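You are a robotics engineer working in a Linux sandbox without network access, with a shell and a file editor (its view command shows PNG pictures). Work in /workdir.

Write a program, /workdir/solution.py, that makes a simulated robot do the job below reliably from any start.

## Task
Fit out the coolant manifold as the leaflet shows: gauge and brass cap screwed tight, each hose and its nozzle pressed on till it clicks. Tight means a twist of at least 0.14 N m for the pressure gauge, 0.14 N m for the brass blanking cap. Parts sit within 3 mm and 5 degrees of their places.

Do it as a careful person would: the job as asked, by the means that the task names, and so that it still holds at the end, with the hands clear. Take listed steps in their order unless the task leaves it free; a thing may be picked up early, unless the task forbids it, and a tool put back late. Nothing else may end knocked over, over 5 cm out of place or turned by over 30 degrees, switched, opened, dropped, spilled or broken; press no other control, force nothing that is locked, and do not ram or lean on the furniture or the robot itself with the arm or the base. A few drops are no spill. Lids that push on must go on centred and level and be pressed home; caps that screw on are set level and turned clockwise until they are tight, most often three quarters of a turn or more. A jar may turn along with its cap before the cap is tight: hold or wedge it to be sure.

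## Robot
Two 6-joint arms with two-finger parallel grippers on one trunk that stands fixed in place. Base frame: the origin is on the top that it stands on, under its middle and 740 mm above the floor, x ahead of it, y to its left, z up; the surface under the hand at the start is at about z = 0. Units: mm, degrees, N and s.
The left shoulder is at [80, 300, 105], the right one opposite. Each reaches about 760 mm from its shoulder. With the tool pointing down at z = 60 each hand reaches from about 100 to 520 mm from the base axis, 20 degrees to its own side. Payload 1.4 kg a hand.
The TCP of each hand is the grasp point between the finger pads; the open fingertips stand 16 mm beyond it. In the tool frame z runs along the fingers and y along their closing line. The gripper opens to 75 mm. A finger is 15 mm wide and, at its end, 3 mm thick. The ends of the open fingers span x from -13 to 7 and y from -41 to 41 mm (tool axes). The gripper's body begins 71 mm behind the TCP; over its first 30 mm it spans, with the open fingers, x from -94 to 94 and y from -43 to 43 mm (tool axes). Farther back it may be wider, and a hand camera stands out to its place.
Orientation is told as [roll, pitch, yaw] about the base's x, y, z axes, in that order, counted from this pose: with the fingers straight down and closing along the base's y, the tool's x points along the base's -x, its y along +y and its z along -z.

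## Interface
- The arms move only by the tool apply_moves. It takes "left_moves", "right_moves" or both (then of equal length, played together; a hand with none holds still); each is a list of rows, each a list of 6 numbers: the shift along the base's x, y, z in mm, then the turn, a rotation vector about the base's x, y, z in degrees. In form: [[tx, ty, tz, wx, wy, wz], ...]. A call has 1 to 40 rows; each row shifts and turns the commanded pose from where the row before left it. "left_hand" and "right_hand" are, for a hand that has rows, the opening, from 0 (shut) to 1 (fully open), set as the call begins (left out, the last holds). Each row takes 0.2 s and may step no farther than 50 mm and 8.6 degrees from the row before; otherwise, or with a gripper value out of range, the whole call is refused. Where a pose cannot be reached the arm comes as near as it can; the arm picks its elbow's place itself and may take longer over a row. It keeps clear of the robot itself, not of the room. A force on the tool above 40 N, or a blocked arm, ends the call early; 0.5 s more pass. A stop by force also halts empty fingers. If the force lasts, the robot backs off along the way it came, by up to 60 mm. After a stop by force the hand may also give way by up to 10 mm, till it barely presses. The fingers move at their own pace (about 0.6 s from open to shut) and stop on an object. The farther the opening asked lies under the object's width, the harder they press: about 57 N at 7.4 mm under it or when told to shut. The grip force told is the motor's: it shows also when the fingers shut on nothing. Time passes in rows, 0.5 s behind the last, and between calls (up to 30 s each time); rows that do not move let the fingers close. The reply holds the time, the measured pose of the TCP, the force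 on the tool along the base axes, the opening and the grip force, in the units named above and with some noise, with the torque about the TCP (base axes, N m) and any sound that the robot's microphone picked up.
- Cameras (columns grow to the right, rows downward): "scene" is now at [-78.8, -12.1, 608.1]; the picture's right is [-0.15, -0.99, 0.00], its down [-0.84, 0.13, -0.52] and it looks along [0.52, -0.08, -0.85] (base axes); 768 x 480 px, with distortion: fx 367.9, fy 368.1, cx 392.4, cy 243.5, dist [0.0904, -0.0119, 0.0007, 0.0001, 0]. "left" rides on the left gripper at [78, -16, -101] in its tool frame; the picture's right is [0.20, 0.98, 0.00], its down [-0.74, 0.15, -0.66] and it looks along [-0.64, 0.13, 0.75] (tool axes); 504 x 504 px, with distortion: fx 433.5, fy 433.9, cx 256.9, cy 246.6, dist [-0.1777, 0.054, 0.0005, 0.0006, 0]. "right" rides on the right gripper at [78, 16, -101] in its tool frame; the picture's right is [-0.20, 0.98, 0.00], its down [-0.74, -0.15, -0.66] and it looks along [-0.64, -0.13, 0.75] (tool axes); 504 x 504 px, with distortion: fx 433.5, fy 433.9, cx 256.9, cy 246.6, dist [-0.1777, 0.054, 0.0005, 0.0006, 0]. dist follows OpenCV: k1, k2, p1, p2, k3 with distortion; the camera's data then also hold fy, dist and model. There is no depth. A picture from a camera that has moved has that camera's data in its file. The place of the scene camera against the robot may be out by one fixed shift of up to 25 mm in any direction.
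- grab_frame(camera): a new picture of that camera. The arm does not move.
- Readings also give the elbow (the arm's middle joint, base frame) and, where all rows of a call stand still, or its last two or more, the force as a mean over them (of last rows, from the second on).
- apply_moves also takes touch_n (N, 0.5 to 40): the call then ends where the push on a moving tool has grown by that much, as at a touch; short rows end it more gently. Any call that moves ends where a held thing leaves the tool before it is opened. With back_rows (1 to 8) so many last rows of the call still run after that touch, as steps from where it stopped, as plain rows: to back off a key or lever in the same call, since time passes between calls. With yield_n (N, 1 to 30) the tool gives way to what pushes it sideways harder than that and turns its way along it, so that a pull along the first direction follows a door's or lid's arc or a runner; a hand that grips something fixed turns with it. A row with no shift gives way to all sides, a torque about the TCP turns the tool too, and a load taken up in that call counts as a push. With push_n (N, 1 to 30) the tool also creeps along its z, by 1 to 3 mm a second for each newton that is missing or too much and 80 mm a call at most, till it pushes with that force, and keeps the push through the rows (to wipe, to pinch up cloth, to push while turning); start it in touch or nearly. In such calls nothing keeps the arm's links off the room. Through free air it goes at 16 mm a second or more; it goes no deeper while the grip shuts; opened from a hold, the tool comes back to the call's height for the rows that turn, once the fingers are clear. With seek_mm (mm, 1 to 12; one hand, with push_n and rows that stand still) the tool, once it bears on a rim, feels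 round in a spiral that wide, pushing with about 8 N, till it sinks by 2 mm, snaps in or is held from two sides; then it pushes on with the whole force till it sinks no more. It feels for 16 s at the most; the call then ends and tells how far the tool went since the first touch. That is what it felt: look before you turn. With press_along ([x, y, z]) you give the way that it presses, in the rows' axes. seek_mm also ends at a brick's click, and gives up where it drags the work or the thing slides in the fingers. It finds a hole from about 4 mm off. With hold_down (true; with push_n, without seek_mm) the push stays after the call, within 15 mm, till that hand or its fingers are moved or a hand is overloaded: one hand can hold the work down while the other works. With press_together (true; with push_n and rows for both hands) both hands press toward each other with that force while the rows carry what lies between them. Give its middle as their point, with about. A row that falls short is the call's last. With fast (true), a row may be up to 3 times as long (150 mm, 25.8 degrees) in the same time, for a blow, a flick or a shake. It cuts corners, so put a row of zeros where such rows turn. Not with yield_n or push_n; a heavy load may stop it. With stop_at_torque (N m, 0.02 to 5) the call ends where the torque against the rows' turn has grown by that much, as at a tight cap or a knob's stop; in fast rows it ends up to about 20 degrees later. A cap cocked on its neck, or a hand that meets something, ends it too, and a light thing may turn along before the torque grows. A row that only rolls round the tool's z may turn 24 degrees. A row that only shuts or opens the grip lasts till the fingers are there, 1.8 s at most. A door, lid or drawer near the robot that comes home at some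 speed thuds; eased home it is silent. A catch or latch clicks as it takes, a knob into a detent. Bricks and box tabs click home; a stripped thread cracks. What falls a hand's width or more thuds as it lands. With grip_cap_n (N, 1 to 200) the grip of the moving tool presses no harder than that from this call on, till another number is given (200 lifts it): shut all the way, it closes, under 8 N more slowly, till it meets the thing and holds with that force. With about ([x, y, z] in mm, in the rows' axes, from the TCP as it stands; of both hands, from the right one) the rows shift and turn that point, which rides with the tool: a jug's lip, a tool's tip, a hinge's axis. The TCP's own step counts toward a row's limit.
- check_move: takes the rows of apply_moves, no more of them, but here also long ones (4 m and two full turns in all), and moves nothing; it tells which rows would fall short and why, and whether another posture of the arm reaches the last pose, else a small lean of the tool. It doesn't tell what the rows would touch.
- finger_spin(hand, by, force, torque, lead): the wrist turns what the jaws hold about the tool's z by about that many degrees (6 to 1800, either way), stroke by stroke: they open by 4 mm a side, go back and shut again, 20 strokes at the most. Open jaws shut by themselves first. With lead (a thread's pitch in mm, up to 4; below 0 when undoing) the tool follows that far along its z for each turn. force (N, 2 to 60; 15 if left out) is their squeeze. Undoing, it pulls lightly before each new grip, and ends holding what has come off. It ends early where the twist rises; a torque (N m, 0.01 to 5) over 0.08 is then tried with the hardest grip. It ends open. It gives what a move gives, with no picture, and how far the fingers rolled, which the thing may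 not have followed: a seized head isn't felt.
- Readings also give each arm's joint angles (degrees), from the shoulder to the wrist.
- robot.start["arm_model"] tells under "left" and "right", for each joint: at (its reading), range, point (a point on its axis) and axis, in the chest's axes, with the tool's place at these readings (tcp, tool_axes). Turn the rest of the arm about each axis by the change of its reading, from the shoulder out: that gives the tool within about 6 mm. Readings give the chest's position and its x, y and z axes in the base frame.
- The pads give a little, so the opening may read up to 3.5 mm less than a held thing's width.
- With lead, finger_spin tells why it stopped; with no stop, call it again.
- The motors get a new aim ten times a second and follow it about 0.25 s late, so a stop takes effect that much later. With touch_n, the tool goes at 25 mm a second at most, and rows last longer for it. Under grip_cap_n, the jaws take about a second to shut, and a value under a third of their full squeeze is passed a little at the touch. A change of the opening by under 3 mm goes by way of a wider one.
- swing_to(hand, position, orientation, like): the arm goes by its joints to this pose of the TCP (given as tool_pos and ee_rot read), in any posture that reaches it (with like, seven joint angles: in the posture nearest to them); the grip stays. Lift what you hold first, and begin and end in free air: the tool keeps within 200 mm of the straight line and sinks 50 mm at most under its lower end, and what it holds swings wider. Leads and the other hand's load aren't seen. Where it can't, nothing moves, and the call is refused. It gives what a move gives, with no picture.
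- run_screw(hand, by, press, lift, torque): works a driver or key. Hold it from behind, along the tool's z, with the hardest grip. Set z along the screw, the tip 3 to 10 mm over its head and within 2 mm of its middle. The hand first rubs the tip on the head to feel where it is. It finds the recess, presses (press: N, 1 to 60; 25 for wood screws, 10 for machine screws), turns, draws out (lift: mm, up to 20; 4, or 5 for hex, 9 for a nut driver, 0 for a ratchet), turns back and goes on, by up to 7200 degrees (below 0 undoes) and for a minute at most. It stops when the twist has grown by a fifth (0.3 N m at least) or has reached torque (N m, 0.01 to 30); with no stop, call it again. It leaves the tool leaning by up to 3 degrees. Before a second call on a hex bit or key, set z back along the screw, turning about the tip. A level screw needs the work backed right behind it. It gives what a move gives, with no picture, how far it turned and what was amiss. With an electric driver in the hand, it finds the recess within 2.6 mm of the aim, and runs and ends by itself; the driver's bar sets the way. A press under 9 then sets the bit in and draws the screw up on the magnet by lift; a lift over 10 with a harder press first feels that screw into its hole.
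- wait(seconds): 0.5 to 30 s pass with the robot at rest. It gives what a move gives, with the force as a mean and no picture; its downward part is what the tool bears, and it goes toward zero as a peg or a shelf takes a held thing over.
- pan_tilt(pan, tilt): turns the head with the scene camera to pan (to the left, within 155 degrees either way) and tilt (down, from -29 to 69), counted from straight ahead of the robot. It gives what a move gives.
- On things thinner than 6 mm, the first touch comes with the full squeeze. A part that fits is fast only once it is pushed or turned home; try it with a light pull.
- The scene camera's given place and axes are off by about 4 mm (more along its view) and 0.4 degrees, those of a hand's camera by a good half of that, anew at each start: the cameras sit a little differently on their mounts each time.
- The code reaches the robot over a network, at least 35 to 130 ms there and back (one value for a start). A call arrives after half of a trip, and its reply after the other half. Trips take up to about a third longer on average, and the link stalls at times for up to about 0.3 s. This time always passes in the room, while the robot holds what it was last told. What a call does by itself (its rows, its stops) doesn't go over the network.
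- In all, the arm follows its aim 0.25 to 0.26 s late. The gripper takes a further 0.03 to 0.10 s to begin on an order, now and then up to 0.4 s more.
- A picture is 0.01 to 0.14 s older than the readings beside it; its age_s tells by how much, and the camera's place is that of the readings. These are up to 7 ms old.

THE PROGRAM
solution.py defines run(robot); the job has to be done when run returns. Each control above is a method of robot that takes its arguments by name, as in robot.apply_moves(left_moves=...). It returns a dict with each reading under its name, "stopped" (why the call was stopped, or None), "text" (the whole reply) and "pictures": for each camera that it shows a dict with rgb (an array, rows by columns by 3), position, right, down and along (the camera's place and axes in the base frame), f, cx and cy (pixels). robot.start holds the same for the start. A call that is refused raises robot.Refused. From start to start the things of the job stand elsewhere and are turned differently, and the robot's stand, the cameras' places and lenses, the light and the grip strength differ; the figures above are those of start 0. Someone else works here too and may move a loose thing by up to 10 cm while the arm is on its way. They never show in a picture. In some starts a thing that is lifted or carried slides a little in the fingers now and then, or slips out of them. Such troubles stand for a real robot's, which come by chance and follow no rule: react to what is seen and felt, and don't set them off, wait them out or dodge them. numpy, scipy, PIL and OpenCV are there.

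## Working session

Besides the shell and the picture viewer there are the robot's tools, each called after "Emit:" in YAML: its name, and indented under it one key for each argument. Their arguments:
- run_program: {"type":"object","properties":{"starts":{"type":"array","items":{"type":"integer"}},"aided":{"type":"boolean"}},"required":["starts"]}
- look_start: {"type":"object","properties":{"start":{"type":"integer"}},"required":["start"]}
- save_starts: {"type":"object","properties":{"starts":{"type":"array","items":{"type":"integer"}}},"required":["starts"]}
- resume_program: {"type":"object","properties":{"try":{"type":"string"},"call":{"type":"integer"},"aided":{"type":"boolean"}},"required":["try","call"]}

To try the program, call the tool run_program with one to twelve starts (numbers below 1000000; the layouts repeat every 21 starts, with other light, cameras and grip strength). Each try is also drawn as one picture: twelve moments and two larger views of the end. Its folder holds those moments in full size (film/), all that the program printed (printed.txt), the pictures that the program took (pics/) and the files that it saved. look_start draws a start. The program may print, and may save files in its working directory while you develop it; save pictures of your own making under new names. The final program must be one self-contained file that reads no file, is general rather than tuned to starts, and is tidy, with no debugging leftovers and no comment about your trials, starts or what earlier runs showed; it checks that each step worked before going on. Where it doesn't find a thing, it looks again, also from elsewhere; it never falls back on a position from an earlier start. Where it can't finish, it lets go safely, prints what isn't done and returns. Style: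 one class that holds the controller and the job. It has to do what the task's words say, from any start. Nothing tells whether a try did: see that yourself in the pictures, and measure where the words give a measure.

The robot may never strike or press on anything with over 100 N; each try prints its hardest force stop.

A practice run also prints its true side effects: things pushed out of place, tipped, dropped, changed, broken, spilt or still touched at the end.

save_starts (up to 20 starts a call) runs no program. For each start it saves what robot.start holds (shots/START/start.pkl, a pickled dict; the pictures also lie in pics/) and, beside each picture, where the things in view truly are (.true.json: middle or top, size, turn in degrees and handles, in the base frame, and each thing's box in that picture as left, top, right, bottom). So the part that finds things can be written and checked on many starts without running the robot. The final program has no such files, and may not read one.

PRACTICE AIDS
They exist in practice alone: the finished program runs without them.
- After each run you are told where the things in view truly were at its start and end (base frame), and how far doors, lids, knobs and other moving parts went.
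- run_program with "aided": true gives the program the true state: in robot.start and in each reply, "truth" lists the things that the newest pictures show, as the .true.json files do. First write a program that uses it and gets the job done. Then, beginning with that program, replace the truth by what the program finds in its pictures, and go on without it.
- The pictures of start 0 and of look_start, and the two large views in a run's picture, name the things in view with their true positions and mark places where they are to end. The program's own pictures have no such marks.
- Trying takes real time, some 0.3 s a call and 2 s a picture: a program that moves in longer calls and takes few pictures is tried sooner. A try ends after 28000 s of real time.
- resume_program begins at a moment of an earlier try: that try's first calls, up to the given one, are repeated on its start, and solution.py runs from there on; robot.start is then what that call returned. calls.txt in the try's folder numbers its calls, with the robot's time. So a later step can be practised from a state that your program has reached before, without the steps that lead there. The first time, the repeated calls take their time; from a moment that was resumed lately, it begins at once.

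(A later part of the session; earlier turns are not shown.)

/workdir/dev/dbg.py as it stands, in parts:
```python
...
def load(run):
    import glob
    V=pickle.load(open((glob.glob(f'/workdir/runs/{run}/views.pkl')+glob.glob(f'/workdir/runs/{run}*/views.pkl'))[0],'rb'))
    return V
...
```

```bash
cd /workdir/dev/src; sed -n 1,260p k_job.py
```

```text
    # ------------------------------------------------------------ keeping track of the loose parts

    def known(self, part):
        return next((thing for thing in self.loose if thing.sure and thing.part is part), None)

    def forget(self, *things):
        self.loose = [thing for thing in self.loose if not any(thing is gone for gone in things)]

    def note(self, found):
        """Takes in what a picture showed. A colour whose parts are all known leaves no room for guesses."""
        for new in sorted(found, key=lambda thing: -thing.score):
            rival = self.known(new.part)
            if new.sure and rival and apart(new, rival) > 25:
                min(new, rival, key=lambda thing: thing.score).sure = False
            near = [old for old in self.loose
                    if apart(new, old) < (15 if old.sure and new.sure and old is not rival else 25)]
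            if all(new.sure and (old is rival or not old.sure or old.score < new.score) for old in near):
                new.looks = max([new.looks] + [old.looks for old in near], key=len)
                self.forget(*near)
                self.loose.append(new)
        for parts in FAMILIES.values():
            if all(self.known(part) or self.is_fitted(part) for part in parts):
                self.forget(*(old for old in self.loose if not old.sure and old.part.colour == parts[0].colour))

    def survey(self, heading=0):
        """Looks over the bench from the head. A part that is not where it was is no longer sure."""
        self.park(self.other(self.main))
        self.park(self.main, heading)
        view = self.scene_view()
        self.map_bench(view)
        found = self.parts_in(view, False)
        view.depth[manifold_mask(view, MANIFOLD_BLOCKS)] = 0
        for thing in self.loose:
            thing.looks = thing.looks * (not thing.sure)
            if thing.sure and in_sight(view, middle_of(thing) + 15 * circle(4)).all():
                thing.sure = any(apart(thing, new) < 30 for new in found)
        self.note(found)

    def look_at(self, point, earlier=()):
        """Takes a close look at a point, past the things round it and from a side not tried before."""
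        for arm in (self.main, self.other(self.main)):
            joints, sight = self.viewpoints(arm, point, 180, 260)
            if len(joints):
                break
        else:
            raise Setback("no hand can look there")
        self.park(self.other(arm))
        if not arm.sights:
            self.learn_arm(arm)
            return self.look_at(point, earlier)
        side = unit(sight * [1, 1, 0])
        cost = 6 * abs(unit(sight)[:, 2] + .72) + length(joints - self.joints(arm)) / 150
        cost += sum(3 * ramp(angle_between(side, before), 70, 0) for before in earlier)
        blockers = [middle_of(thing) for thing in self.loose + self.fitted] + [[0, y, 0] for y in range(-120, 121, 40)]
        for offset in (np.array(blockers) - point) * [1, 1, 0]:
            cost += 2 * ramp(length(np.cross(side, offset)), 35, 15) * (20 < length(offset) < 85)
        order = np.argsort(cost)
        side = side[order[self.travel(arm, joints[order])]]
        view = self.hand_view(arm)
        self.map_bench(view, True)
        view.side, view.found = side, self.parts_in(view, True)
        return view

    def inspect(self, thing):
        """Looks at a thing closely; it is forgotten if nothing like it shows there."""
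        earlier, thing.looks = thing.looks, thing.looks + [Z]
        view = self.look_at(middle_of(thing), earlier)
        alike = [new for new in view.found if apart(new, thing) < 45]
        if alike or in_sight(view, middle_of(thing)[None]).all():
            self.forget(thing)
        for new in alike:
            new.looks = earlier + [view.side]
        self.note(view.found)

    def hiding_places(self):
        """Where a part may be that the head does not see: by the arm's foot, behind the manifold, anywhere."""
        by_foot = sorted(self.main.stand[:3, 3] * [1, 1, 0] + 110 * circle(5), key=length)
        rest = [(x, y, 0) for x in (-80, 160, -200) for y in (-100, 100, -240, 240)]
        return np.array([*by_foot[:3], *((50, y, 0) for y in (-140, 0, 140)), *by_foot[3:], *rest]) + 15 * Z

    def locate(self, part):
        """Finds a part, and has a fresh close look at it and at whatever is only guessed at nearby."""
        self.survey()
        headings, places = [50, -50], list(self.hiding_places())
        for _ in range(50):
            thing = self.known(part)
            if thing:
                ends = np.array([middle_of(thing), part.seat])[:, :2]
                doubts = [other for other in self.loose if not other.looks and (
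                    other is thing or not other.sure and length(ends - middle_of(other)[:2]).min() < 110)]
                if not doubts:
                    return thing
            else:
                doubts = [guess for guess in self.loose
                          if not guess.sure and guess.part.colour == part.colour and len(guess.looks) < 3]
            with suppress(Setback):
                if doubts:
                    self.inspect(min(doubts, key=lambda it: (len(it.looks), it.part is not part, -it.match)))
                elif headings:
                    self.survey(headings.pop())
                elif places:
                    self.note(self.look_at(places.pop(0)).found)
                else:
                    break
        raise Setback("it is not to be found")

    # ------------------------------------------------------------ choosing how to take and to put

    def strain(self, arm, poses, opening):
        """What each series of tool poses costs in closeness to things and to the joints' ends; endless if barred."""
        joints = joints_for(arm, poses)
        room = joint_room(arm, joints).min(-1)
        cost = np.full(room.shape, np.inf)
        usable = (room > 3) & (abs(np.diff(joints, axis=-2)) < 60).all((-1, -2))
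        if usable.any():
            hand = hand_balls(arm, opening) * [1, 1, 1, 1.15]
            gaps = self.gaps(arm, joints[usable], hand).min(-2)
            cost[usable] = (12 * ramp(gaps[:, 0], 5, -5) ** 2 + 3 * ramp(gaps[:, 1], 5, 0) ** 2
                            + 12 * (ramp(gaps[:, 2:], 16, 0) ** 3).sum(-1) + 3 * ramp(room[usable], 20, 0) ** 2
                            + np.where(gaps[:, 1:].min(-1) > .5, 0, np.inf))
            sight = moved(poses[usable][:, 3], ball_chain(arm.mount[:3, 3], PINCH, 6, 12)[2:9])
            cost[usable] += sum(3 * ramp(part_gap(sight, thing), 6, -4) for thing in self.loose + self.fitted)
        return cost

    def takings(self, arm, thing, leans):
        """Grips on a part that this arm can get to, the best few of each lean, with their costs."""
        part = thing.part
        heading, lean, height, short = self.random.uniform([-180, leans[0], part.hold[0], -4],
                                                           [180, leans[1], part.hold[1], 4], (5000, 4)).T
        short = np.maximum(short, 0)
        grips = frame(tool_rotation(heading, lean), np.outer(height, Z)) @ frame(position=-PINCH - np.outer(short, Z))
        tools = thing.pose @ grips
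        likely = np.flatnonzero((tools[:, 2, 2] < -.45) & (abs(tools[:, 2, 1]) < .17)
                                & (joint_room(arm, joints_for(arm, tools)) > 3))[:500]
        grips, lean = grips[likely], lean[likely]
        cost = self.strain(arm, way_in(part, thing.pose, grips), opening_for(part)) + .3 * short[likely]
        cost += ((lean - 28 * (not part.threaded)) / 22) ** 2 + 5 * abs(tools[likely, 2, 1])
        order = np.argsort(cost)[:np.isfinite(cost).sum()]
        kind = np.round(lean[order] / 12)
        best = order[np.tril(kind[:, None] == kind).sum(1) <= (5 if np.ptp(leans) else 12)]
        return grips[best], cost[best]

    def puttings(self, arm, part, grips, place):
        """The cost of standing the part at a place, for each grip and each way of turning it there."""
        poses = frame(turn(np.outer(TURNS, Z)), place)
        return self.strain(arm, way_in(part, poses, grips[:, None]), opening_for(part))

    def stroke(self, arm, part, grip):
        """The longest clear clockwise turn of the hand over the part's nipple, as its first and last angle."""
        free = self.puttings(arm, part, grip[None], part.seat)[0] < 9
        runs = np.array([np.cumprod(np.roll(free, -i)).sum() for i in range(len(free))])
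        last = TURNS[runs.argmax()]
        return last + (runs.max() - 1) * (TURNS[1] - TURNS[0]), last

    def free_spots(self, thing):
        """Bare spots of the bench where the main arm works well, the nearest to the thing first."""
        spots = self.random.uniform([-300, -350, 0], [200, 350, 0], (1500, 3))
        reach = length((spots - self.main.stand[:3, 3])[:, :2])
        room = np.min([on_map(self.clutter[LOW], spots), on_map(self.clutter[BULKY], spots) - 60,
                       on_map(self.clutter[TALL], spots) - 90, length(np.maximum(abs(spots) - [50, 145, 0], 0)),
                       *(length((spots - middle_of(other))[:, :2]) - 25 for other in self.loose)], 0)
        cost = 300 * ramp(room, 70, 30) + 3 * np.maximum(abs(reach - 260) - 80, 0) + length(spots - middle_of(thing)) / 3
        return spots[np.argsort(cost + 1e4 * (room < 25))[:40:8]]

    def plan(self, thing):
        """The arm, its grips in order of merit, and a spot where the part must first be stood up; or None."""
        part, arms = thing.part, (self.main, self.other(self.main))
        if thing.pose[2, 2] > .99 or not part.threaded:
            for arm in arms[:1]:
                grips, cost = self.takings(arm, thing, (0, 0) if part.threaded else (-50, 66))
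                if part.threaded and len(grips) and np.subtract(*self.stroke(arm, part, grips[0])) < 40:
                    raise Setback("there is no room to turn it")
                if not part.threaded and len(grips):
                    cost = cost + self.puttings(arm, part, grips, part.seat).min(1)
                if cost.min(initial=np.inf) < 40:
                    return arm, grips[np.argsort(cost)[:np.isfinite(cost).sum()]], None
        for arm in arms:
            grips, cost = self.takings(arm, thing, (-50, 66))
            for spot in self.free_spots(thing) if len(grips) else ():
                total = cost + self.puttings(arm, part, grips, spot).min(1)
                if total.min() < 40:
                    return arm, grips[np.argsort(total)[:np.isfinite(total).sum()]], spot
        raise Setback("no hand can get at it")

    # ------------------------------------------------------------ handling

    def sight_again(self, arm, thing, near):
        """Looks at the part ahead of the fingers, and gives its pose as the arm's readings have it."""
        view = self.hand_view(arm)
        self.veil_known(view, self.fitted + self.loose, thing)
        family = next(name for name, parts in FAMILIES.items() if parts[0].colour == thing.part.colour)
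        again = Bag(**vars(thing))
        fit_resting(view, again, (14, 9, 6, 4, 3, 2))
        grade(view, evidence_for(view, family), again, 1)
        if again.share + again.match < 1.3 and not near:
            allowed = length(floor_of(view, middle_of(thing)[2]) - middle_of(thing)) < 45
            found = find_parts(view, family, [thing.part], allowed, True)
            again = max([again] + found, key=lambda it: it.share + it.match)
        if again.share + again.match < 1.05:
            raise Setback("it is not where it was")
        axis = again.pose[:3, 2]
        if axis @ thing.pose[:3, 2] < .85:
            raise Setback("it lies otherwise than it seemed")
        thing.pose = frame(swing(thing.pose[:3, 2], axis) @ thing.pose[:3, :3], again.pose[:3, 3])
        return inverse(view.drift) @ thing.pose

    def grasp(self, arm, thing, grips):
        """Closes the fingers on a part with the first of these grips that can be reached."""
        part = thing.part
        self.park(self.other(arm))
        self.act(arm, STILL[:1], opening_for(part))
        grip = grips[self.travel(arm, joints_for(arm, way_in(part, thing.pose, grips)[:, :4]))]
        for near, back in enumerate((16, 0)):
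            pose = thing.pose if self.is_fitted(part) else self.sight_again(arm, thing, near)
            goal = pose @ grip @ frame(position=-back * Z)
            if self.glide(arm, goal, 8, touch_n=9) and length((self.tool(arm) - goal)[:3, 3]) > 5:
                raise Setback("the fingers met something")
            self.settle(arm, goal, 1)
        self.act(arm, STILL[:1], 0)
        if not -5 < self.opening(arm) - width_of(part) < 2.5:
            raise Setback("the fingers did not close on it")
        arm.held = Bag(part=part, pose=inverse(grip), spread=(1.5, .7, 1.5, .5, .6 if thing.stands else 4, .5))

    def pick(self, arm, thing, grips):
        self.grasp(arm, thing, grips)
        self.forget(thing)
        self.glide(arm, shifted(self.tool(arm), LIFT * Z), 8, 2)
        self.check_hold(arm, self.hand_view(arm))

    def check_hold(self, arm, view):
        """Sees how the part sits between the fingers, in which it may have slid or turned."""
        held, part = arm.held, arm.held.part
        if self.opening(arm) < 3:
            arm.held = None
            raise Setback("it slipped out of the fingers")
        own = Bag(**{**vars(view), "pose": true_mount(arm, arm.calibration), "depth": view.depth.copy()})
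        veil(own, hand_balls(arm, self.opening(arm)))
        steady = fit_part(own, part, held.pose, held.spread, (7, 4, 3, 2, 2))
        pinch = frame(position=PINCH)
        slips = nudged(pinch, SLIPS) @ inverse(pinch) @ held.pose
        slid = max((fit_part(own, part, pose, (4, 1, 4, 1, 6, 1), (10, 6, 4, 3, 2, 2)) for pose in slips),
                   key=lambda fit: fit.good)
        held.pose, held.spread = (slid if slid.good > 1.2 * steady.good + 5 else steady).pose, np.full(6, .1)

    def bring(self, arm, place, order):
        """Carries the held part over a place, turned the first of these ways that can be reached."""
        poses = frame(turn(np.outer(order, Z)), place)
        grip = inverse(arm.held.pose)
        above = joints_for(arm, np.stack([shifted(poses, LIFT * Z), poses], 1) @ grip)
        return order[self.travel(arm, above)]

    def line_up(self, arm, gap):
        """Brings the held part upright to this gap above what it goes on, by eye."""
        part = arm.held.part
        for attempt in range(4):
            view = self.hand_view(arm)
            self.check_hold(arm, view)
            seat = part.seat
            if part.base:
```

```bash
cd /workdir/dev/src; sed -n 261,480p k_job.py; cat ../dbg.py; cat ../sum.sh ../vw.py ../ed.py
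```

```text
                base = next(thing for thing in self.fitted if thing.part is part.base)
                self.veil_known(view, self.fitted, base)
                fit = fit_part(view, base.part, base.pose, (2, 2, 1, .7, .7, .7))
                if fit.share > .6:
                    seat = carry(fit.pose, [part.seat - base.part.seat])[0]
            now = view.tool @ arm.held.pose
            wanted = upright(now, seat + (OVERLAP + gap) * Z)
            if length(step_between(now, wanted) * [1, 1, .4, .5, .5, .5]) < 1.3:
                break
            goal = inverse(view.drift) @ wanted @ inverse(arm.held.pose)
            self.glide(arm, goal, 8)
            self.settle(arm, goal)
        return seat - (view.drift @ self.tool(arm) - self.tool(arm))[:3, 3]

    def foot(self, arm):
        return (self.tool(arm) @ arm.held.pose)[:3, 3]

    def ease(self, arm):
        """Takes the strain off the held part and stands it upright, for the arm bends as it presses."""
        for _ in range(7):
            now, force = self.tool(arm) @ arm.held.pose, self.force(arm)
            if length(force) < 3 and angle_between(now[:3, 2], Z) < .8:
                break
            goal = shifted(upright(now, now[:3, 3]) @ inverse(arm.held.pose), .8 * force * (length(force) > 2))
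            self.glide(arm, goal, 8, 2)

    def let_go(self, arm):
        """Opens, and draws the fingers back the way they point."""
        part, grip = arm.held.part, inverse(arm.held.pose)
        self.ease(arm)
        self.act(arm, STILL[:1], opening_for(part))
        arm.held = None
        self.glide(arm, self.tool(arm) @ frame(position=-standoff(part, grip) * Z), 8, 2)

    def set_down(self, arm, spot):
        part = arm.held.part
        cost = self.puttings(arm, part, inverse(arm.held.pose)[None], spot)[0]
        angle = self.bring(arm, spot, TURNS[np.argsort(cost)[:np.isfinite(cost).sum()]])
        self.check_hold(arm, self.hand_view(arm))
        goal = frame(turn(angle * Z), spot + 5 * Z) @ inverse(arm.held.pose)
        self.glide(arm, goal, 8, touch_n=8)
        self.settle(arm, goal, 1.5)
        self.act(arm, STILL[:8], push_n=3, press_along=DOWN)
        pose = frame(position=self.foot(arm) * [1, 1, 0])
        self.loose.append(Bag(part=part, pose=pose, stands=True, sure=True, looks=[], score=1.5, match=.75))
        self.let_go(arm)

    def press_on(self, arm):
        part = arm.held.part
        cost = self.puttings(arm, part, inverse(arm.held.pose)[None], part.seat)[0]
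        self.bring(arm, part.seat, TURNS[np.argsort(cost)[:np.isfinite(cost).sum()]])
        for attempt in range(4):
            seat = self.line_up(arm, 3)
            self.act(arm, STILL[:15], push_n=15 + 2 * attempt, press_along=DOWN, **({"seek_mm": 4} if attempt > 1 else {}))
            if "snap" in self.reading["text"]:
                return
            self.ease(arm)
            self.glide(arm, shifted(self.tool(arm), 12 * Z), 8, 2)
        raise Setback("it does not click")

    def twist(self, arm, goal, angle, **options):
        """Turns the tool clockwise about the upright through the held part's seat, and sinks with the thread."""
        part = arm.held.part
        angles = np.linspace(0, angle, 2 + int(abs(angle) / 15))[1:]
        about = frame(position=part.seat)
        poses = about @ frame(turn(np.outer(-angles, Z)), np.outer(-angles * PITCH / 360, Z)) @ inverse(about) @ goal
        joints = joints_for(arm, np.concatenate([goal[None], poses]))
        return self.act(arm, self.rows_along(arm, joints[1:] - joints[0] + self.joints(arm)), **options)

    def screw_on(self, arm):
        part = arm.held.part
        first, last = self.stroke(arm, part, inverse(arm.held.pose))
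        first = min(first, last + 170)
        self.bring(arm, part.seat, np.arange(first, last + 30, -10))
        for attempt in range(4):
            seat = self.line_up(arm, 2)
            self.act(arm, STILL[:12], push_n=5, press_along=DOWN, **({"seek_mm": 4} if attempt > 1 else {}))
            if self.foot(arm)[2] < seat[2] + 6.2:
                break
            self.ease(arm)
            self.glide(arm, shifted(self.tool(arm), 10 * Z), 8, 2)
        else:
            raise Setback("it does not go on its nipple")
        grip, turned, slow = inverse(arm.held.pose), 0, 0

        def angle():
            """The part's turn on its seat, as the grip gives it, near the stroke."""
            now = (self.tool(arm) @ arm.held.pose)[:2, 0]
            return (np.degrees(np.arctan2(now[1], now[0])) - last + 90) % 360 + last - 90

        while turned < 1600:
            before = angle()
            if before < last + 4:
                self.ease(arm)
                self.act(arm, STILL[:1], opening_for(part))
                self.twist(arm, self.tool(arm), before - first)
                height = max(4.5 - turned * PITCH / 360, 0)
                self.settle(arm, frame(turn(first * Z), seat + height * Z) @ grip, 1)
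                self.act(arm, STILL[:1], 0)
                continue
            if slow:
                self.twist(arm, self.tool(arm), 3)
                self.act(arm, STILL[:2])
                torque = self.reading[arm.side + "_moment"][2]
                if torque > TIGHT:
                    return
                slow = 6 if torque > .1 else slow - 1
            else:
                push = dict(push_n=4, press_along=DOWN) if turned < 60 else {}
                slow = 6 * bool(self.twist(arm, self.tool(arm), before - last, stop_at_torque=.14, **push))
            turned += max(before - angle(), 1)
        raise Setback("it does not get tight")

    # ------------------------------------------------------------ the whole job

    def fit(self, part):
        """Takes a part from the bench to its seat, by way of a handier spot if need be."""
        for _ in range(4):
            thing = self.locate(part)
            arm, grips, spot = self.plan(thing)
            if not arm.sights:
                self.learn_arm(arm)
                continue
            self.pick(arm, thing, grips)
            if spot is not None:
                self.set_down(arm, spot)
                continue
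            (self.screw_on if part.threaded else self.press_on)(arm)
            self.fitted.append(Bag(part=part, pose=frame(position=part.seat), stands=True, sure=True))
            self.let_go(arm)
            if self.is_gone(self.fitted[-1], [self.hand_view(arm)]):
                self.fitted.pop()
                raise Setback("it did not stay on")
            return
        raise Setback("it cannot be taken in a way that suits its seat")

    def is_gone(self, thing, views):
        """Whether the pictures that show a fitted part's place all show it empty. Brass on brass tells nothing."""
        fills = []
        for view in views if thing.part is not CAP else ():
            self.veil_known(view, self.fitted, thing)
            points = part_balls(thing.part)[:, :3] if thing.part is not GAUGE else 12 * circle(8) + Z * GAUGE.height
            points = carry(thing.pose, points)
            shown = in_sight(view, points)
            if shown.mean() > .5:
                fills.append(sample(view.maps[thing.part.colour], project(view, points[shown])).mean())
        return max(fills, default=1) < .3

    def axis_of(self, thing, views):
        """A nozzle's axis. Each picture tells only how it leans across the line of sight."""
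        normals = [.15 * X, .15 * Y]
        for view in views:
            self.veil_known(view, self.fitted, thing)
            starts = frame(turn(np.vstack([0 * Z, 7 * circle(4)])), thing.part.seat)
            fit = max((fit_part(view, thing.part, start, (2, 2, 2, 4, 4, 4)) for start in starts), key=lambda it: it.good)
            if fit.share > .55 and fit.good > 20:
                normals.append(unit(np.cross(thing.part.seat - view.pose[:3, 3], fit.pose[:3, 2])))
        normals = np.array(normals)
        return unit(np.r_[np.linalg.lstsq(normals[:, :2], -normals[:, 2], rcond=None)[0], 1])

    def review(self):
        """Looks at the work from two sides, stands leaning nozzles up, and tells whether nothing was amiss."""
        views = []
        for _ in range(2):
            views.append(self.look_at(95 * Z, [way * view.side for view in views for way in (1, -1)]))
        gone = [thing for thing in self.fitted if self.is_gone(thing, views)]
        self.fitted = [thing for thing in self.fitted if not any(thing is lost for lost in gone)]
        self.leaning = []
        for thing in self.fitted:
            if thing.part.base:
                thing.pose = frame(swing(Z, self.axis_of(thing, views)), thing.part.seat)
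                if angle_between(thing.pose[:3, 2], Z) > 2.7:
                    self.leaning.append(thing)
        return not gone and not self.leaning

    def straighten(self, thing):
        grips, cost = self.takings(self.main, thing, (0, 66))
        self.grasp(self.main, thing, grips[np.argsort(cost)])
        self.let_go(self.main)

    def recover(self):
        """After a setback: nothing stays in the fingers, and they come clear."""
        for arm in self.arms:
            with suppress(Setback):
                if arm.held and self.opening(arm) > 3 and not self.is_fitted(arm.held.part):
                    self.set_down(arm, self.free_spots(Bag(part=arm.held.part, pose=self.tool(arm)))[0])
            arm.held = None
            with suppress(Setback):
                if self.tool(arm)[2, 3] < 200:
                    self.act(arm, STILL[:1], 50)
                    self.glide(arm, self.tool(arm) @ frame(position=-40 * Z), 8, 2)

    def attempt(self, step, *arguments):
        """Does a step; if it fails, says why and makes the hands ready to go on."""
        try:
            return step(*arguments)
        except Setback as trouble:
            print(f"Setback in {step.__name__}: {trouble}")
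            self.recover()

    def work(self):
        self.begin()
        self.learn_arm(self.main)
        for _ in range(3):
            for part in PARTS:
                for _ in range(4):
                    if not self.is_fitted(part) and (not part.base or self.is_fitted(part.base)):
                        self.attempt(self.fit, part)
            if self.attempt(self.review) and len(self.fitted) == len(PARTS):
                break
            for thing in self.leaning:
                self.attempt(self.straighten, thing)
        for arm in self.arms:
            self.attempt(self.park, arm)
        print("Not done:", [part.name for part in PARTS if not self.is_fitted(part)])


def run(robot):
    Job(robot).work()
import pickle,sys,time,os,traceback,zlib
import sol
from sol import *
np.set_printoptions(precision=1,suppress=True,linewidth=220)
class Spy:
    def __init__(s,robot):
        s.r=robot; s.start=robot.start; s.Refused=robot.Refused; s.n=0; s.truth={}; s.job=None; s.f=open('log.txt','w'); s.note(robot.start); s.t0=time.time()
    def note(s,r):
        for t in r.get('truth',[]): s.truth[t['name']]=t
    def log(s,*a): print(*a,file=s.f,flush=True)
    def __getattr__(s,name):
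        def call(**k):
            r=getattr(s.r,name)(**k); s.n+=1; s.note(r)
            if name=='grab_frame': s.picture=r['pictures'][k['camera']]; s.seen=r.get('truth',[])
            elif name=='check_move':
                if 'short' in r['text']: s.log(s.n,'check',r['text'][:200].replace('\n',' '))
            elif name=='apply_moves':
                a=s.job.arms['right_moves' in k]; side=a.side; s.job.reading=r; T=s.job.tool(a)
                extra=[l for l in r['text'].split('\n') if not l.startswith(('left_','right_','chest','time_s','head')) and 'joints allow' not in l and l]
                opts={x:(np.round(y,2).tolist()) for x,y in k.items() if 'moves' not in x}
                s.log(' ',s.n,side[0],len(k[side+'_moves']),opts or '','t',r['time_s'],'p',T[:3,3],*(('up',np.degrees((T@a.held.pose)[:2,2])) if a.held else ()),'F',s.job.force(a),'M',r[side+'_moment'],'o',r[side+'_opening'],r[side+'_gripper_force'],[e[:70] for e in extra] or '')
            return r
        return call
FIT_PART=sol.fit_part
def brief(t):
    m=middle_of(t); return f"{t.part.name[:4].upper() if t.sure else t.part.name[:4]}{'' if t.stands else '~%d'%angle_between(t.pose[:3,2],Z)}{'^' if t.stands and t.pose[2,3]>7 else ''}({m[0]:.0f},{m[1]:.0f}|{t.score:.1f})"
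class DebugJob(Job):
    def __init__(s,robot):
        s.spy=Spy(robot); s.spy.job=s; super().__init__(s.spy); s.views=[]; s.log=s.spy.log; s.mode=None; sol.fit_part=s.spy_fit
    def keep(s,v,kind,**k):
        p=dict(s.spy.picture); p['rgb']=cv2.imencode('.png',p['rgb'])[1]
        s.views.append(dict(p=p,pose=v.pose,robot=v.robot,kind=kind,n=s.spy.n,truth=s.spy.seen,alltruth=dict(s.spy.truth),toworld=s.toworld(s.main),view=v.__dict__.setdefault('notes',[]),**k))
    def toworld(s,arm): return shifted(arm.stand,arm.calibration[FOOT])@inverse(arm.root)
    def scene_view(s):
        v=super().scene_view()
        if v: s.keep(v,'scene'); s.log(s.spy.n,'scene',len(s.views)-1)
        return v
    def hand_view(s,arm):
        c=arm.calibration.copy(); v=super().hand_view(arm)
        q=s.joints(arm); pred=true_tool(arm,q,c)@true_mount(arm,c)
        s.log(s.spy.n,'view',len(s.views),arm.side,'placed' if v.placed else '-',step_between(pred,v.pose) if v.placed else '')
        s.keep(v,arm.side,tool=v.tool,opening=s.opening(arm),q=q,placed=v.placed,tag=getattr(s,'tag',None)); return v
    def note(s,found):
        super().note(found); s.log('   found',' '.join(brief(t) for t in found)); s.log('   loose',' '.join(brief(t) for t in s.loose))
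    def locate(s,part):
        s.log('==== LOCATE',part.name); s.state(f'st{s.spy.n}.pkl'); return super().locate(part)
    def plan(s,thing):
        t0=time.time(); r=super().plan(thing); g=r[1][0]
        s.log('PLAN',brief(thing),r[0].side,len(r[1]),'lean',angle_between(g[:3,2],-Z).round()*np.sign(-g[2,0]),'tcp',g[:3,3],'spot',r[2],'%.1fs'%(time.time()-t0)); return r
    def stroke(s,*a):
        r=super().stroke(*a); s.log('   stroke',r); return r
    def check_hold(s,arm,view):
        before=arm.held.pose; s.mode='hand'; s.fits=[]
        try: super().check_hold(arm,view)
        finally: s.mode=None
        f,own=next(x for x in s.fits if x[0].pose is arm.held.pose); eye=carry(inverse(f.pose),[own.pose[:3,3]])[0]; b=max(s.fits[1:],key=lambda x:x[0].good)[0]
        view.notes.append((project(own,carry(f.pose,part_edges(arm.held.part,eye)[0][3][:,:3])),f.matches[:,3:5]))
        s.log('   hold' if f is s.fits[0][0] else '   SLID',s.fits[0][0].good,'%.2f'%s.fits[0][0].share,b.good,step_between(before,b.pose)[[0,2,4]],step_between(before,arm.held.pose)[[0,2,4]],'foot',(view.tool@arm.held.pose)[:3,3],s.truly(arm.held.part))
    def truly(s,part):
        t=s.spy.truth.get(NAMES[part.name]); return ('true',t['centre'],t['tilt'],t['yaw']) if t else ''
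    def sight_again(s,arm,thing,near):
        before=thing.pose; s.mode='again'
        try: r=super().sight_again(arm,thing,near)
        finally: s.mode=None
        s.log('   again',step_between(before,thing.pose),thing.pose[:3,3]); return r
    def line_up(s,*a):
        s.mode='base'; r=super().line_up(*a); s.mode=None; return r
    def is_gone(s,thing,views):
        r=super().is_gone(thing,views); s.log('SEATED' if not r else 'GONE',thing.part.name,s.truly(thing.part)); return r
    def axis_of(s,thing,views):
        s.mode='axis'; s.fits=[]; r=super().axis_of(thing,views); s.mode=None
        for i in range(0,len(s.fits),5):
            f,v=max(s.fits[i:i+5],key=lambda x:x[0].good); s.log('   axisfit',f.good,'%.2f'%f.share,f.pose[:3,3]-thing.part.seat,np.degrees(f.pose[:2,2]))
            v.notes.append((project(v,carry(f.pose,part_edges(thing.part,carry(inverse(f.pose),[v.pose[:3,3]])[0])[0][3][:,:3])),f.matches[:,3:5]))
        s.log('AXIS',thing.part.name,np.degrees(r[:2]),s.truly(thing.part)); return r
    def screw_on(s,arm):
        s.turned=0; super().screw_on(arm); s.log('TIGHT turned',round(s.turned),'foot',s.foot(arm),s.reading[arm.side+'_moment'])
    def twist(s,arm,goal,angle,**k):
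        a=s.tool(arm); r=super().twist(arm,goal,angle,**k)
        if angle>0: s.turned+=(-step_between(a,s.tool(arm))[5]+90)%360-90
        return r
    def recover(s):
        s.log('SETBACK',repr(sys.exc_info()[1])); s.state(f'st{s.spy.n}.pkl'); super().recover()
    def spy_fit(s,view,part,pose,*a,**k):
        f=FIT_PART(view,part,pose,*a,**k)
        if s.mode in('hand','axis'): s.fits.append((f,view))
        elif s.mode or s.main.held:
            eye=carry(inverse(f.pose),[view.pose[:3,3]])[0]
            view.notes.append((project(view,carry(f.pose,part_edges(part,eye)[0][3][:,:3])),f.matches[:,3:5]))
            if s.mode!='again': s.log('   fit',s.mode,part.name[:5],f.good,'%.2f'%f.share,step_between(pose,f.pose))
        return f
    def save(s):
        pickle.dump(s.views,open('views.pkl','wb')); s.log('real time',round(time.time()-s.spy.t0),'cpu',round(time.process_time()))
    def state(s,name):
        d={k:v for k,v in s.__dict__.items() if k not in('spy','robot','views','log','reading')}
        pickle.dump(d,open(name,'wb')); s.log('STATE',name,'call',s.spy.n)
    def restore(s,name):
        s.__dict__.update(pickle.load(open(name,'rb')))
        for t in s.loose+s.fitted+[a.held for a in s.arms if a.held]: t.part=next((p for p in PARTS if p.name==t.part.name),t.part)
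def load(run):
    import glob
    V=pickle.load(open((glob.glob(f'/workdir/runs/{run}/views.pkl')+glob.glob(f'/workdir/runs/{run}*/views.pkl'))[0],'rb'))
    return V
def view_of(d):
    p=dict(d['p']); p['rgb']=cv2.imdecode(p['rgb'],1); v=make_view(p,d['pose']); v.robot=d['robot']; return v
def image(v,flip=False):
    im=(np.clip(v.rgb/220,0,1)**.8*255).astype(np.uint8)[...,::-1].copy(); return im[::-1,::-1].copy() if flip else im
NAMES={p.name:n for p,n in zip(PARTS,["pressure gauge","brass blanking cap","long coolant hose","medium coolant hose","short coolant hose","needle nozzle","shower nozzle","wide nozzle"])}

DATA=[f'020_start{i}' for i in range(1,11)]+[f'021_start{i}' for i in range(11,21) if i!=14]
def crop(v,point,half,size,flip=False):
    c=project(v,np.array([point],float))[0]; h=half*v.lens[0,0]/length(v.pose[:3,3]-point); k=size/2/h*(-1 if flip else 1)
    A=np.array([[k,0,size/2-k*c[0]],[0,k,size/2-k*c[1]]]); return cv2.warpAffine(image(v),A,(size,size),flags=cv2.INTER_CUBIC),A

def debug_run(robot,state=None,then=None):
    j=DebugJob(robot)
    try:
        if state: j.restore(state); j.begin=lambda:None
        (then or DebugJob.work)(j)
    except Exception: j.log(traceback.format_exc()); print(traceback.format_exc()[-600:])
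    j.save()
# sum.sh RUN : short account of each try of a run
for d in /workdir/runs/$1*; do echo "#### $(basename $d) $(tail -1 $d/log.txt)"; grep -h "SETBACK\|SLID\|GONE\|Error\|TIGHT\|AXIS\|spot \[" $d/log.txt | sed "s/('true', //; s/ nozzle//" | cut -c1-150; grep "Not done" $d/printed.txt | grep -v '\[\]'; done
"""vw.py RUN k1 k2 ... [-full]: views with the fits drawn in"""
from dbg import *
def draw(d,size=500,full=False,label=''):
    v=view_of(d); im=image(v); N=d['view'] if not full else d['view']
    hand=d['kind']!='scene'
    if N and not full:
        P=np.vstack([n[0] for n in N]); P=P[((P>0)&(P<504)).all(1)]; c=(P.min(0)+P.max(0))/2; h=max(np.ptp(P,axis=0).max()/2+15,60)
    else: c=np.array(im.shape[1::-1])/2; h=c.max()
    k=size/2/h*(-1 if hand else 1); A=np.array([[k,0,size/2-k*c[0]],[0,k,size/2-k*c[1]]])
    im=cv2.warpAffine(im,A,(size,size),flags=cv2.INTER_CUBIC if abs(k)>1 else cv2.INTER_AREA)
    for model,found in N[-2:]:
        for x in model@A[:,:2].T+A[:,2]: cv2.circle(im,tuple((x*4).round().astype(int)),4,(0,255,0),-1,cv2.LINE_AA,2)
        for x in found@A[:,:2].T+A[:,2]: cv2.circle(im,tuple((x*4).round().astype(int)),4,(255,0,255),-1,cv2.LINE_AA,2)
    cv2.putText(im,label,(4,18),0,.6,(0,255,255),2); return im
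if __name__=='__main__':
    a=[x for x in sys.argv[1:] if x[0]!='-']; full='-full' in sys.argv; ims=[]
    for x in a:
        if not x.isdigit() or len(x)==3 and x[0]=='0': V=load(x); continue
        ims.append(draw(V[int(x)],500 if len(a)<8 else 380,full,x))
    n=3 if len(a)<8 else 4
    while len(ims)%n and len(ims)>n: ims.append(0*ims[0])
    cv2.imwrite('/workdir/tmp/m.png',np.vstack([np.hstack(ims[i:i+n]) for i in range(0,len(ims),n)]))
def sub(f,a,b,n=1):
    f='/workdir/dev/'+f; s=open(f).read(); assert s.count(a)==n,(f,a,s.count(a)); open(f,'w').write(s.replace(a,b))
def method(f,name,text):
    """replaces a method (or a top-level function) by text"""
    import re
    f='/workdir/dev/'+f; s=open(f).read(); m=re.search(r'^( *)def '+name+r'\(',s,re.M); ind=m.group(1)
    e=re.search(r'\n\n+(?= {0,%d}\S)'%len(ind),s[m.start():]); end=m.start()+e.start()+1 if e else len(s)
    open(f,'w').write(s[:m.start()]+text.strip('\n')+'\n'+s[end:] if text else s[:m.start()]+s[end+1:])
```

```bash
cd /workdir; nproc; free -g | head -2; ls runs | tail -12; sh dev/sum.sh 025 | cut -c1-130 | awk '!/SLID/' | head -120
```

```text
2
               total        used        free      shared  buff/cache   available
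Mem:               3           0           2           0           0           3
021_start18
021_start19
021_start20
022_start0
023_start0
024_start0
025_start1
025_start2
025_start3
025_start4
025_start5
025_start6
#### 025_start1 real time 1574 cpu 143
TIGHT turned 1078 foot [ 1.4 99.7 34.3] [-0.46, 0.55, 0.72]
TIGHT turned 1083 foot [  -0.2 -101.6   33.8] [-0.04, 0.07, 0.43]
GONE wide [340.0, -262.0, 92.0], 0, -111.0)
SETBACK Setback('it did not stay on')
SETBACK Setback('it is not to be found')
SETBACK Setback('it is not to be found')
SETBACK Setback('it is not to be found')
AXIS needle [0.3 0.3] [340.0, -220.0, 154.0], 0, -52.0)
AXIS shower [2.  0.4] [340.0, -178.0, 122.0], 0, -153.0)
SETBACK Setback('it is not to be found')
SETBACK Setback('it is not to be found')
SETBACK Setback('it is not to be found')
SETBACK Setback('it is not to be found')
AXIS needle [0. 0.] [334.0, -209.0, 156.0], 39, -47.0)
AXIS shower [1.3 0.5] [340.0, -178.0, 122.0], 0, -153.0)
SETBACK Setback('it is not to be found')
SETBACK Setback('it is not to be found')
SETBACK Setback('it is not to be found')
SETBACK Setback('it is not to be found')
AXIS needle [0. 0.] [334.0, -209.0, 156.0], 39, -47.0)
AXIS shower [1.6 0.4] [340.0, -178.0, 122.0], 0, -153.0)
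Not done: ['wide nozzle']
#### 025_start2 real time 855 cpu 80
TIGHT turned 1081 foot [  1.3 100.2  33.9] [-0.09, 0.21, 0.43]
TIGHT turned 1103 foot [   1.1 -103.3   33.3] [0.06, -0.13, 0.52]
SETBACK Setback('no hand can get at it')
PLAN NEED(-212,-96|1.5) right 3 lean -13.0 tcp [ 0.8 -1.3 22.4] spot [-122.4   41.1    0. ] 0.5s
SETBACK Setback('no free way')
SETBACK Setback('no free way')
SETBACK Setback('no free way')
SETBACK Setback('no free way')
SETBACK Setback('no free way')
SETBACK Setback('no free way')
SETBACK Setback('no free way')
AXIS shower [-0.2 -0. ] [340.0, -178.0, 122.0], 0, -152.0)
SETBACK Setback('no hand can get at it')
SETBACK Setback('no hand can get at it')
PLAN NEED(-213,-95|1.9) right 1 lean -14.0 tcp [ 0.4 -0.7 18.7] spot [-189.1 -244.6    0. ] 0.5s
SETBACK Setback('no free way')
SETBACK Setback('no hand can get at it')
SETBACK Setback('no free way')
SETBACK Setback('no free way')
SETBACK Setback('no free way')
SETBACK Setback('no free way')
AXIS shower [0.2 0.8] [340.0, -178.0, 122.0], 0, -152.0)
SETBACK Setback('no hand can get at it')
SETBACK Setback('no hand can get at it')
SETBACK Setback('no free way')
PLAN NEED(-213,-95|1.9) right 1 lean -10.0 tcp [ 0.4 -0.5 21.3] spot [-189.5 -241.9    0. ] 0.5s
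SETBACK Setback('no free way')
SETBACK Setback('no free way')
SETBACK Setback('the hand does not get to its place')
SETBACK Setback('the hand does not get to its place')
SETBACK Setback('no free way')
AXIS shower [-1.6  0.3] [340.0, -178.0, 122.0], 0, -152.0)
Not done: ['needle nozzle', 'wide nozzle']
#### 025_start3 real time 738 cpu 64
TIGHT turned 1080 foot [ 1.4 98.9 34. ] [-0.07, 0.05, 0.73]
TIGHT turned 1089 foot [  -0.9 -101.    33.9] [-0.08, 0.07, 0.53]
SETBACK Setback('the move was stopped: stopped in row 10 (right hand): the held thing left the tool; the commanded pose is now the
SETBACK Setback('no hand can get at it')
SETBACK Setback('no hand can get at it')
SETBACK Setback('no hand can get at it')
AXIS shower [1.6 0.2] [340.0, -178.0, 122.0], 0, -129.0)
AXIS wide [ 5.4 -1.7] [340.0, -262.0, 92.0], 1, -43.0)
SETBACK Setback('no hand can get at it')
SETBACK Setback('no hand can get at it')
SETBACK Setback('no hand can get at it')
SETBACK Setback('no hand can get at it')
AXIS shower [1.  0.7] [340.0, -178.0, 122.0], 0, -129.0)
AXIS wide [ 1.3 -1.4] [340.0, -262.0, 93.0], 1, -42.0)
SETBACK Setback('no hand can get at it')
SETBACK Setback('no hand can get at it')
SETBACK Setback('no hand can get at it')
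SETBACK Setback('no hand can get at it')
AXIS shower [-0.3  0.4] [340.0, -178.0, 122.0], 0, -129.0)
AXIS wide [-2.5  1.6] [340.0, -262.0, 93.0], 1, -42.0)
Not done: ['needle nozzle']
#### 025_start4 real time 789 cpu 66
PLAN PRES(167,289|1.8) right 15 lean 31.0 tcp [-2.7 -5.2 31. ] spot [-125.4   34.     0. ] 0.6s
SETBACK Setback('it is not where it was')
PLAN PRES(218,318|1.8) right 10 lean 41.0 tcp [-4.5 -5.3 30.3] spot [-121.5   39.5    0. ] 0.2s
SETBACK Setback('it is not where it was')
PLAN PRES(219,317|1.8) right 11 lean 41.0 tcp [-5.7 -4.1 31.6] spot [-133.6   39.9    0. ] 0.3s
PLAN PRES(-133,36|1.8) right 32 lean -10.0 tcp [ 0.  -0.1 34.9] spot [-157.9 -272.4    0. ] 1.2s
TIGHT turned 1079 foot [  0.3 100.4  34.3] [-0.17, 0.42, 0.5]
TIGHT turned 1082 foot [  -0.5 -100.6   33.5] [0.06, 0.08, 0.46]
SETBACK Setback('the hand does not get to its place')
AXIS needle [ -4.4 -13. ] [293.0, -226.0, 156.0], 21, -82.0)
AXIS shower [-1.5  0.3] [290.0, -178.0, 122.0], 1, 159.0)
AXIS wide [ 5.2 -0.9] [290.0, -262.0, 92.0], 0, 25.0)
AXIS needle [-1.   3.3] [290.0, -219.0, 156.0], 4, -81.0)
AXIS shower [0.6 1.1] [290.0, -178.0, 122.0], 1, 159.0)
AXIS wide [-1.5 -0.9] [290.0, -262.0, 92.0], 2, 24.0)
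AXIS needle [0.7 0.2] [290.0, -220.0, 156.0], 1, -81.0)
AXIS shower [1. 1.] [290.0, -178.0, 122.0], 1, 159.0)
AXIS wide [-0.2  0.9] [290.0, -262.0, 92.0], 2, 24.0)
#### 025_start5 real time 672 cpu 50
SETBACK Setback('the hand does not get to its place')
TIGHT turned 1079 foot [  0.6 100.4  34.2] [0.11, 0.03, 0.58]
TIGHT turned 1087 foot [  -0.8 -100.1   33.8] [-0.18, 0.18, 0.46]
SETBACK Setback('the move was stopped: stopped in row 12 (right hand): the held thing left the tool; the commanded pose is now the
SETBACK Setback('no hand can get at it')
SETBACK Setback('no hand can get at it')
SETBACK Setback('no hand can get at it')
SETBACK Setback('the move was stopped: stopped in row 9 (right hand): the held thing left the tool; the commanded pose is now the 
AXIS needle [-0.2  0. ] [290.0, -220.0, 154.0], 0, 8.0)
AXIS shower [0.7 0.1] [290.0, -178.0, 122.0], 0, -146.0)
SETBACK Setback('no hand can get at it')
SETBACK Setback('no hand can get at it')
SETBACK Setback('no hand can get at it')
SETBACK Setback('no hand can get at it')
AXIS needle [ 0.  -0.1] [290.0, -220.0, 154.0], 0, 8.0)
AXIS shower [-0.9  0.3] [290.0, -178.0, 122.0], 0, -146.0)
SETBACK Setback('no hand can get at it')
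SETBACK Setback('no hand can get at it')
SETBACK Setback('no hand can get at it')
SETBACK Setback('no hand can get at it')
AXIS needle [ 0.6 -0.1] [290.0, -220.0, 154.0], 0, 8.0)
```

```bash
cd /workdir; grep -n "GONE" runs/025_start1/log.txt; awk '/LOCATE wide/{c++} c==1' runs/025_start1/log.txt | cut -c1-190 | tail -32
```

```text
538:GONE wide nozzle ('true', [340.0, -262.0, 92.0], 0, -111.0)
434 view 71 right - 
   again [-0.6  0.5  0.2 -0.5  0.2  0. ] [-42.4  -0.9   0.7]
  435 r 3 {'touch_n': 9} t 639.3 p [-47.5   1.8  21.1] F [ 0.  -2.5 -0.7] M [-0.02, -0.01, 0.02] o 34.9 0.1 
  436 r 1  t 640.2 p [-46.1   0.4  20.4] F [-1.2 -0.   2. ] M [-0.04, -0.03, -0.04] o 34.9 0.0 
  437 r 1  t 641.0 p [-47.2   0.4  18.9] F [ 0.1 -1.   0.3] M [-0.02, 0.01, 0.0] o 34.9 0.0 
  438 r 1 {'right_hand': 0.0} t 641.9 p [-47.5  -0.1  18.6] F [-0.1 -0.6  0.2] M [-0.05, 0.02, 0.02] o 15.9 54.6 
  439 r 7  t 643.9 p [-48.4  -1.1  52. ] up [1.1 0.9] F [ 0.2 -0.3 -1.2] M [0.02, 0.01, 0.01] o 15.9 55.0 
440 view 72 right - 
   hold 33 0.75 33 [-1.9  3.3  1.1] [-0.6  0.7  0.1] foot [-44.5  -3.8  32.5] ('true', [296.0, -224.0, 48.0], 2, 148.0)
  442 r 40  t 653.0 p [ -3.5 -44.9 134.8] up [-0.1  0.1] F [-0.7 -0.3  1.1] M [-0.03, 0.01, -0.02] o 15.9 55.9 
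  443 r 1  t 653.8 p [ -3.5 -44.9 134.8] up [-0.1  0.1] F [ 0.4 -0.3  1.1] M [0.0, 0.0, 0.04] o 15.9 55.1 
444 view 73 right - 
   SLID 21 0.48 36 [ 2.1 -3.3  0.9] [ 2.1 -3.3  0.9] foot [ -2.  -39.6 119.1] ('true', [338.0, -259.0, 131.0], 0, -111.0)
   fit None short 0 0.00 [0. 0. 0. 0. 0. 0.]
  445 r 4  t 655.4 p [ -0.4 -46.8 106.6] up [-0.  -0.6] F [-0.1  0.3  0.6] M [0.02, -0.01, 0.03] o 15.9 54.9 
  446 r 1  t 656.2 p [ -1.7 -47.1 104.2] up [ 0.6 -0.2] F [-1.9  0.8 -0.5] M [0.02, -0.08, -0.03] o 15.9 55.7 
  447 r 1  t 657.0 p [ -1.3 -47.  104.4] up [ 0.4 -0.1] F [0.4 0.4 0.8] M [0.02, 0.03, 0.0] o 15.9 54.9 
  448 r 1  t 657.8 p [ -1.3 -47.4 105.6] up [0.1 0.1] F [1.8 0.1 0.4] M [0.05, -0.01, -0.01] o 15.9 55.3 
449 view 74 right - 
   hold 33 0.75 36 [ 0.8 -1.2  0.1] [-0. -0. -0.] foot [  0.4 -42.2  89.5] ('true', [340.0, -262.0, 101.0], 1, -111.0)
   fit None short 0 0.00 [0. 0. 0. 0. 0. 0.]
  450 r 15 {'push_n': 15, 'press_along': [0, 0, -1]} t 661.6 p [ -2.1 -46.6  94. ] up [-1.3 -1.8] F [-6.2 -7.6 14.7] M [-0.09, 0.14, 0.02] o 15.9 55.8 ['heard: snap']
  451 r 4  t 663.0 p [ -2.3 -47.6  94.6] up [-0.7 -0.7] F [-1.  1.  4.] M [0.02, -0.02, -0.03] o 15.9 55.4 
  452 r 3  t 664.2 p [ -2.1 -47.3  95.1] up [-0.2  0. ] F [-0.5 -0.   1.5] M [0.12, -0.04, 0.0] o 15.9 55.0 
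  453 r 1 {'right_hand': 0.47} t 665.2 p [ -4.2 -51.4  89.6] up [0.8 2.4] F [-0.4 -0.8  0.3] M [0.0, -0.02, 0.02] o 34.9 0.0 
  454 r 8  t 667.4 p [-10.2 -70.6 121.9] F [ 0.4  0.4 -1. ] M [0.0, -0.01, 0.0] o 34.9 0.1 
455 view 75 right - 
GONE wide nozzle ('true', [340.0, -262.0, 92.0], 0, -111.0)
SETBACK Setback('it did not stay on')
STATE st455.pkl call 455
  456 r 1 {'right_hand': 0.67} t 668.5 p [-10.1 -70.8 122.1] F [ 0.5  0.9 -0.9] M [0.01, -0.03, -0.02] o 50.3 0.1 
  457 r 7  t 670.5 p [-16.3 -89.8 158.9] F [-0.6 -0.  -0.3] M [0.02, 0.02, -0.02] o 50.3 0.1 
```

```bash
cd /workdir/dev; python3 vw.py 025_start1 73 74 75 -full
```

```text
(no output)
```

View /workdir/tmp/m.png

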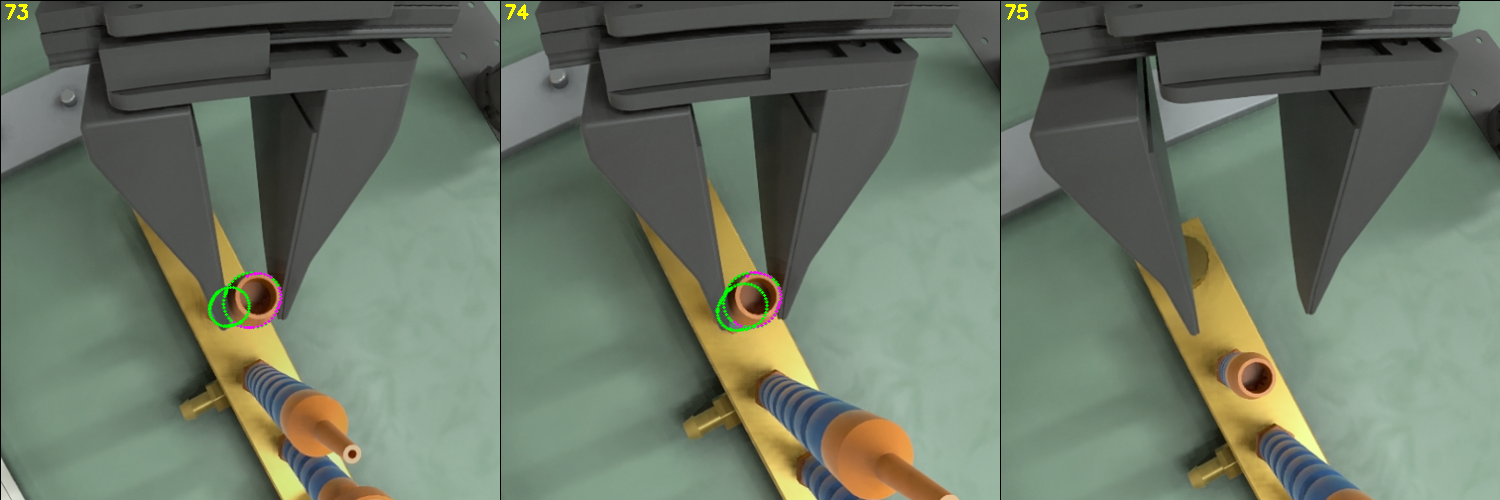

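```bash
cd /workdir/dev; cat > t19.py <<'E'
from dbg import *
for run in sys.argv[1:]:
    V=load(run); last=None
    for i,d in enumerate(V):
        for t in d['truth']:
            if t['name']=='needle nozzle':
                k=(t['tilt']//3,tuple(np.round(np.array(t['centre'])/5)))
                if k!=last: print(run,i,d['n'],d['kind'],t['centre'],t['tilt'],'prev seen',seen if last else None)
                last=k; seen=(i,d['n'])
E
python3 t19.py 025_start1 025_start4
```

```text
025_start1 0 3 scene [427.0, -303.0, 20.0] 0 prev seen None
025_start1 56 373 right [425.0, -303.0, 50.0] 0 prev seen (55, 368)
025_start1 57 376 right [340.0, -221.0, 195.0] 1 prev seen (56, 373)
025_start1 58 379 right [339.0, -220.0, 165.0] 0 prev seen (57, 376)
025_start1 59 386 right [340.0, -220.0, 154.0] 0 prev seen (58, 379)
025_start1 227 951 right [334.0, -209.0, 156.0] 39 prev seen (226, 948)
025_start4 0 3 scene [231.0, -263.0, 20.0] 0 prev seen None
025_start4 86 497 right [231.0, -263.0, 52.0] 1 prev seen (85, 493)
025_start4 87 500 right [287.0, -219.0, 189.0] 1 prev seen (86, 497)
025_start4 88 504 right [292.0, -220.0, 165.0] 0 prev seen (87, 500)
025_start4 90 513 right [290.0, -220.0, 154.0] 1 prev seen (89, 506)
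025_start4 102 572 scene [293.0, -226.0, 156.0] 21 prev seen (101, 561)
025_start4 112 649 right [290.0, -219.0, 156.0] 4 prev seen (111, 620)
025_start4 114 665 right [290.0, -220.0, 156.0] 1 prev seen (113, 652)
```

```bash
cd /workdir; awk '/^948 view/{p=1} p{print} /^951 view/{exit}' runs/025_start1/log.txt | cut -c1-220; echo; awk '/^561 view/{p=1} p{print} /^572 scene/{exit}' runs/025_start4/log.txt | cut -c1-220; cd dev; python3 vw.py 025_start1 226 227 025_start4 100 101 102 -full
```

```text
948 view 226 right - 
   found 
   loose wide~80(83,22|1.1)
  950 r 16  t 1526.0 p [-227.6   83.2   74.7] F [-0.1  0.9  0.7] M [-0.02, 0.01, 0.03] o 50.3 0.0 ['the right forearm leant on something, up to 4 N']
951 view 227 right - 

561 view 101 right - 
   again [-0.2 -0.3  0.1  0.1 -0.2  0. ] [-163.9  -51.     0.1]
  562 r 22 {'touch_n': 9} t 855.5 p [-158.5  -47.5   51. ] F [-0.5  0.1 -0.8] M [0.0, 0.01, 0.01] o 34.4 0.1 ['the right forearm leant on something, up to 5 N']
  563 r 4  t 856.5 p [-158.5  -48.1   50.6] F [-0.  -0.2  0.8] M [-0.02, -0.01, -0.02] o 34.4 0.1 ['right hand out of reach, approached as far as the arm can: row 2 (row ']
  564 r 3  t 857.4 p [-158.9  -48.    49.4] F [ 1.4  0.3 -0.3] M [-0.02, 0.01, 0.01] o 34.4 0.1 ['right hand out of reach, approached as far as the arm can: row 1 (row ']
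  565 r 3  t 858.1 p [-158.9  -48.    49.5] F [0.7 0.5 0.5] M [0.0, 0.03, 0.0] o 34.4 0.0 ['right hand out of reach, approached as far as the arm can: row 1 (row ']
  566 r 3  t 859.0 p [-158.9  -48.    49.4] F [-0.  -0.2  0.1] M [-0.02, -0.01, -0.02] o 34.4 0.1 ['right hand out of reach, approached as far as the arm can: row 1 (row ']
  567 r 3  t 859.8 p [-159.   -48.    49.4] F [-0.6  0.1  0.5] M [-0.03, -0.01, -0.02] o 34.4 0.1 ['right hand out of reach, approached as far as the arm can: row 1 (row ']
SETBACK Setback('the hand does not get to its place')
STATE st567.pkl call 567
  568 r 1 {'right_hand': 0.67} t 860.8 p [-159.   -48.1   49.4] F [-0.2  0.   0.8] M [-0.03, -0.01, -0.01] o 50.4 0.1 
  569 r 8  t 863.0 p [-149.   -48.8   86.1] F [-0.8  0.  -0.8] M [-0.01, -0.02, 0.0] o 50.4 0.1 
==== LOCATE wide nozzle
STATE st569.pkl call 569
  571 r 19  t 867.6 p [ 38.  -79.5 451.2] F [ 0.5  0.8 -1. ] M [-0.01, 0.01, -0.02] o 50.4 0.1 
572 scene 102
```

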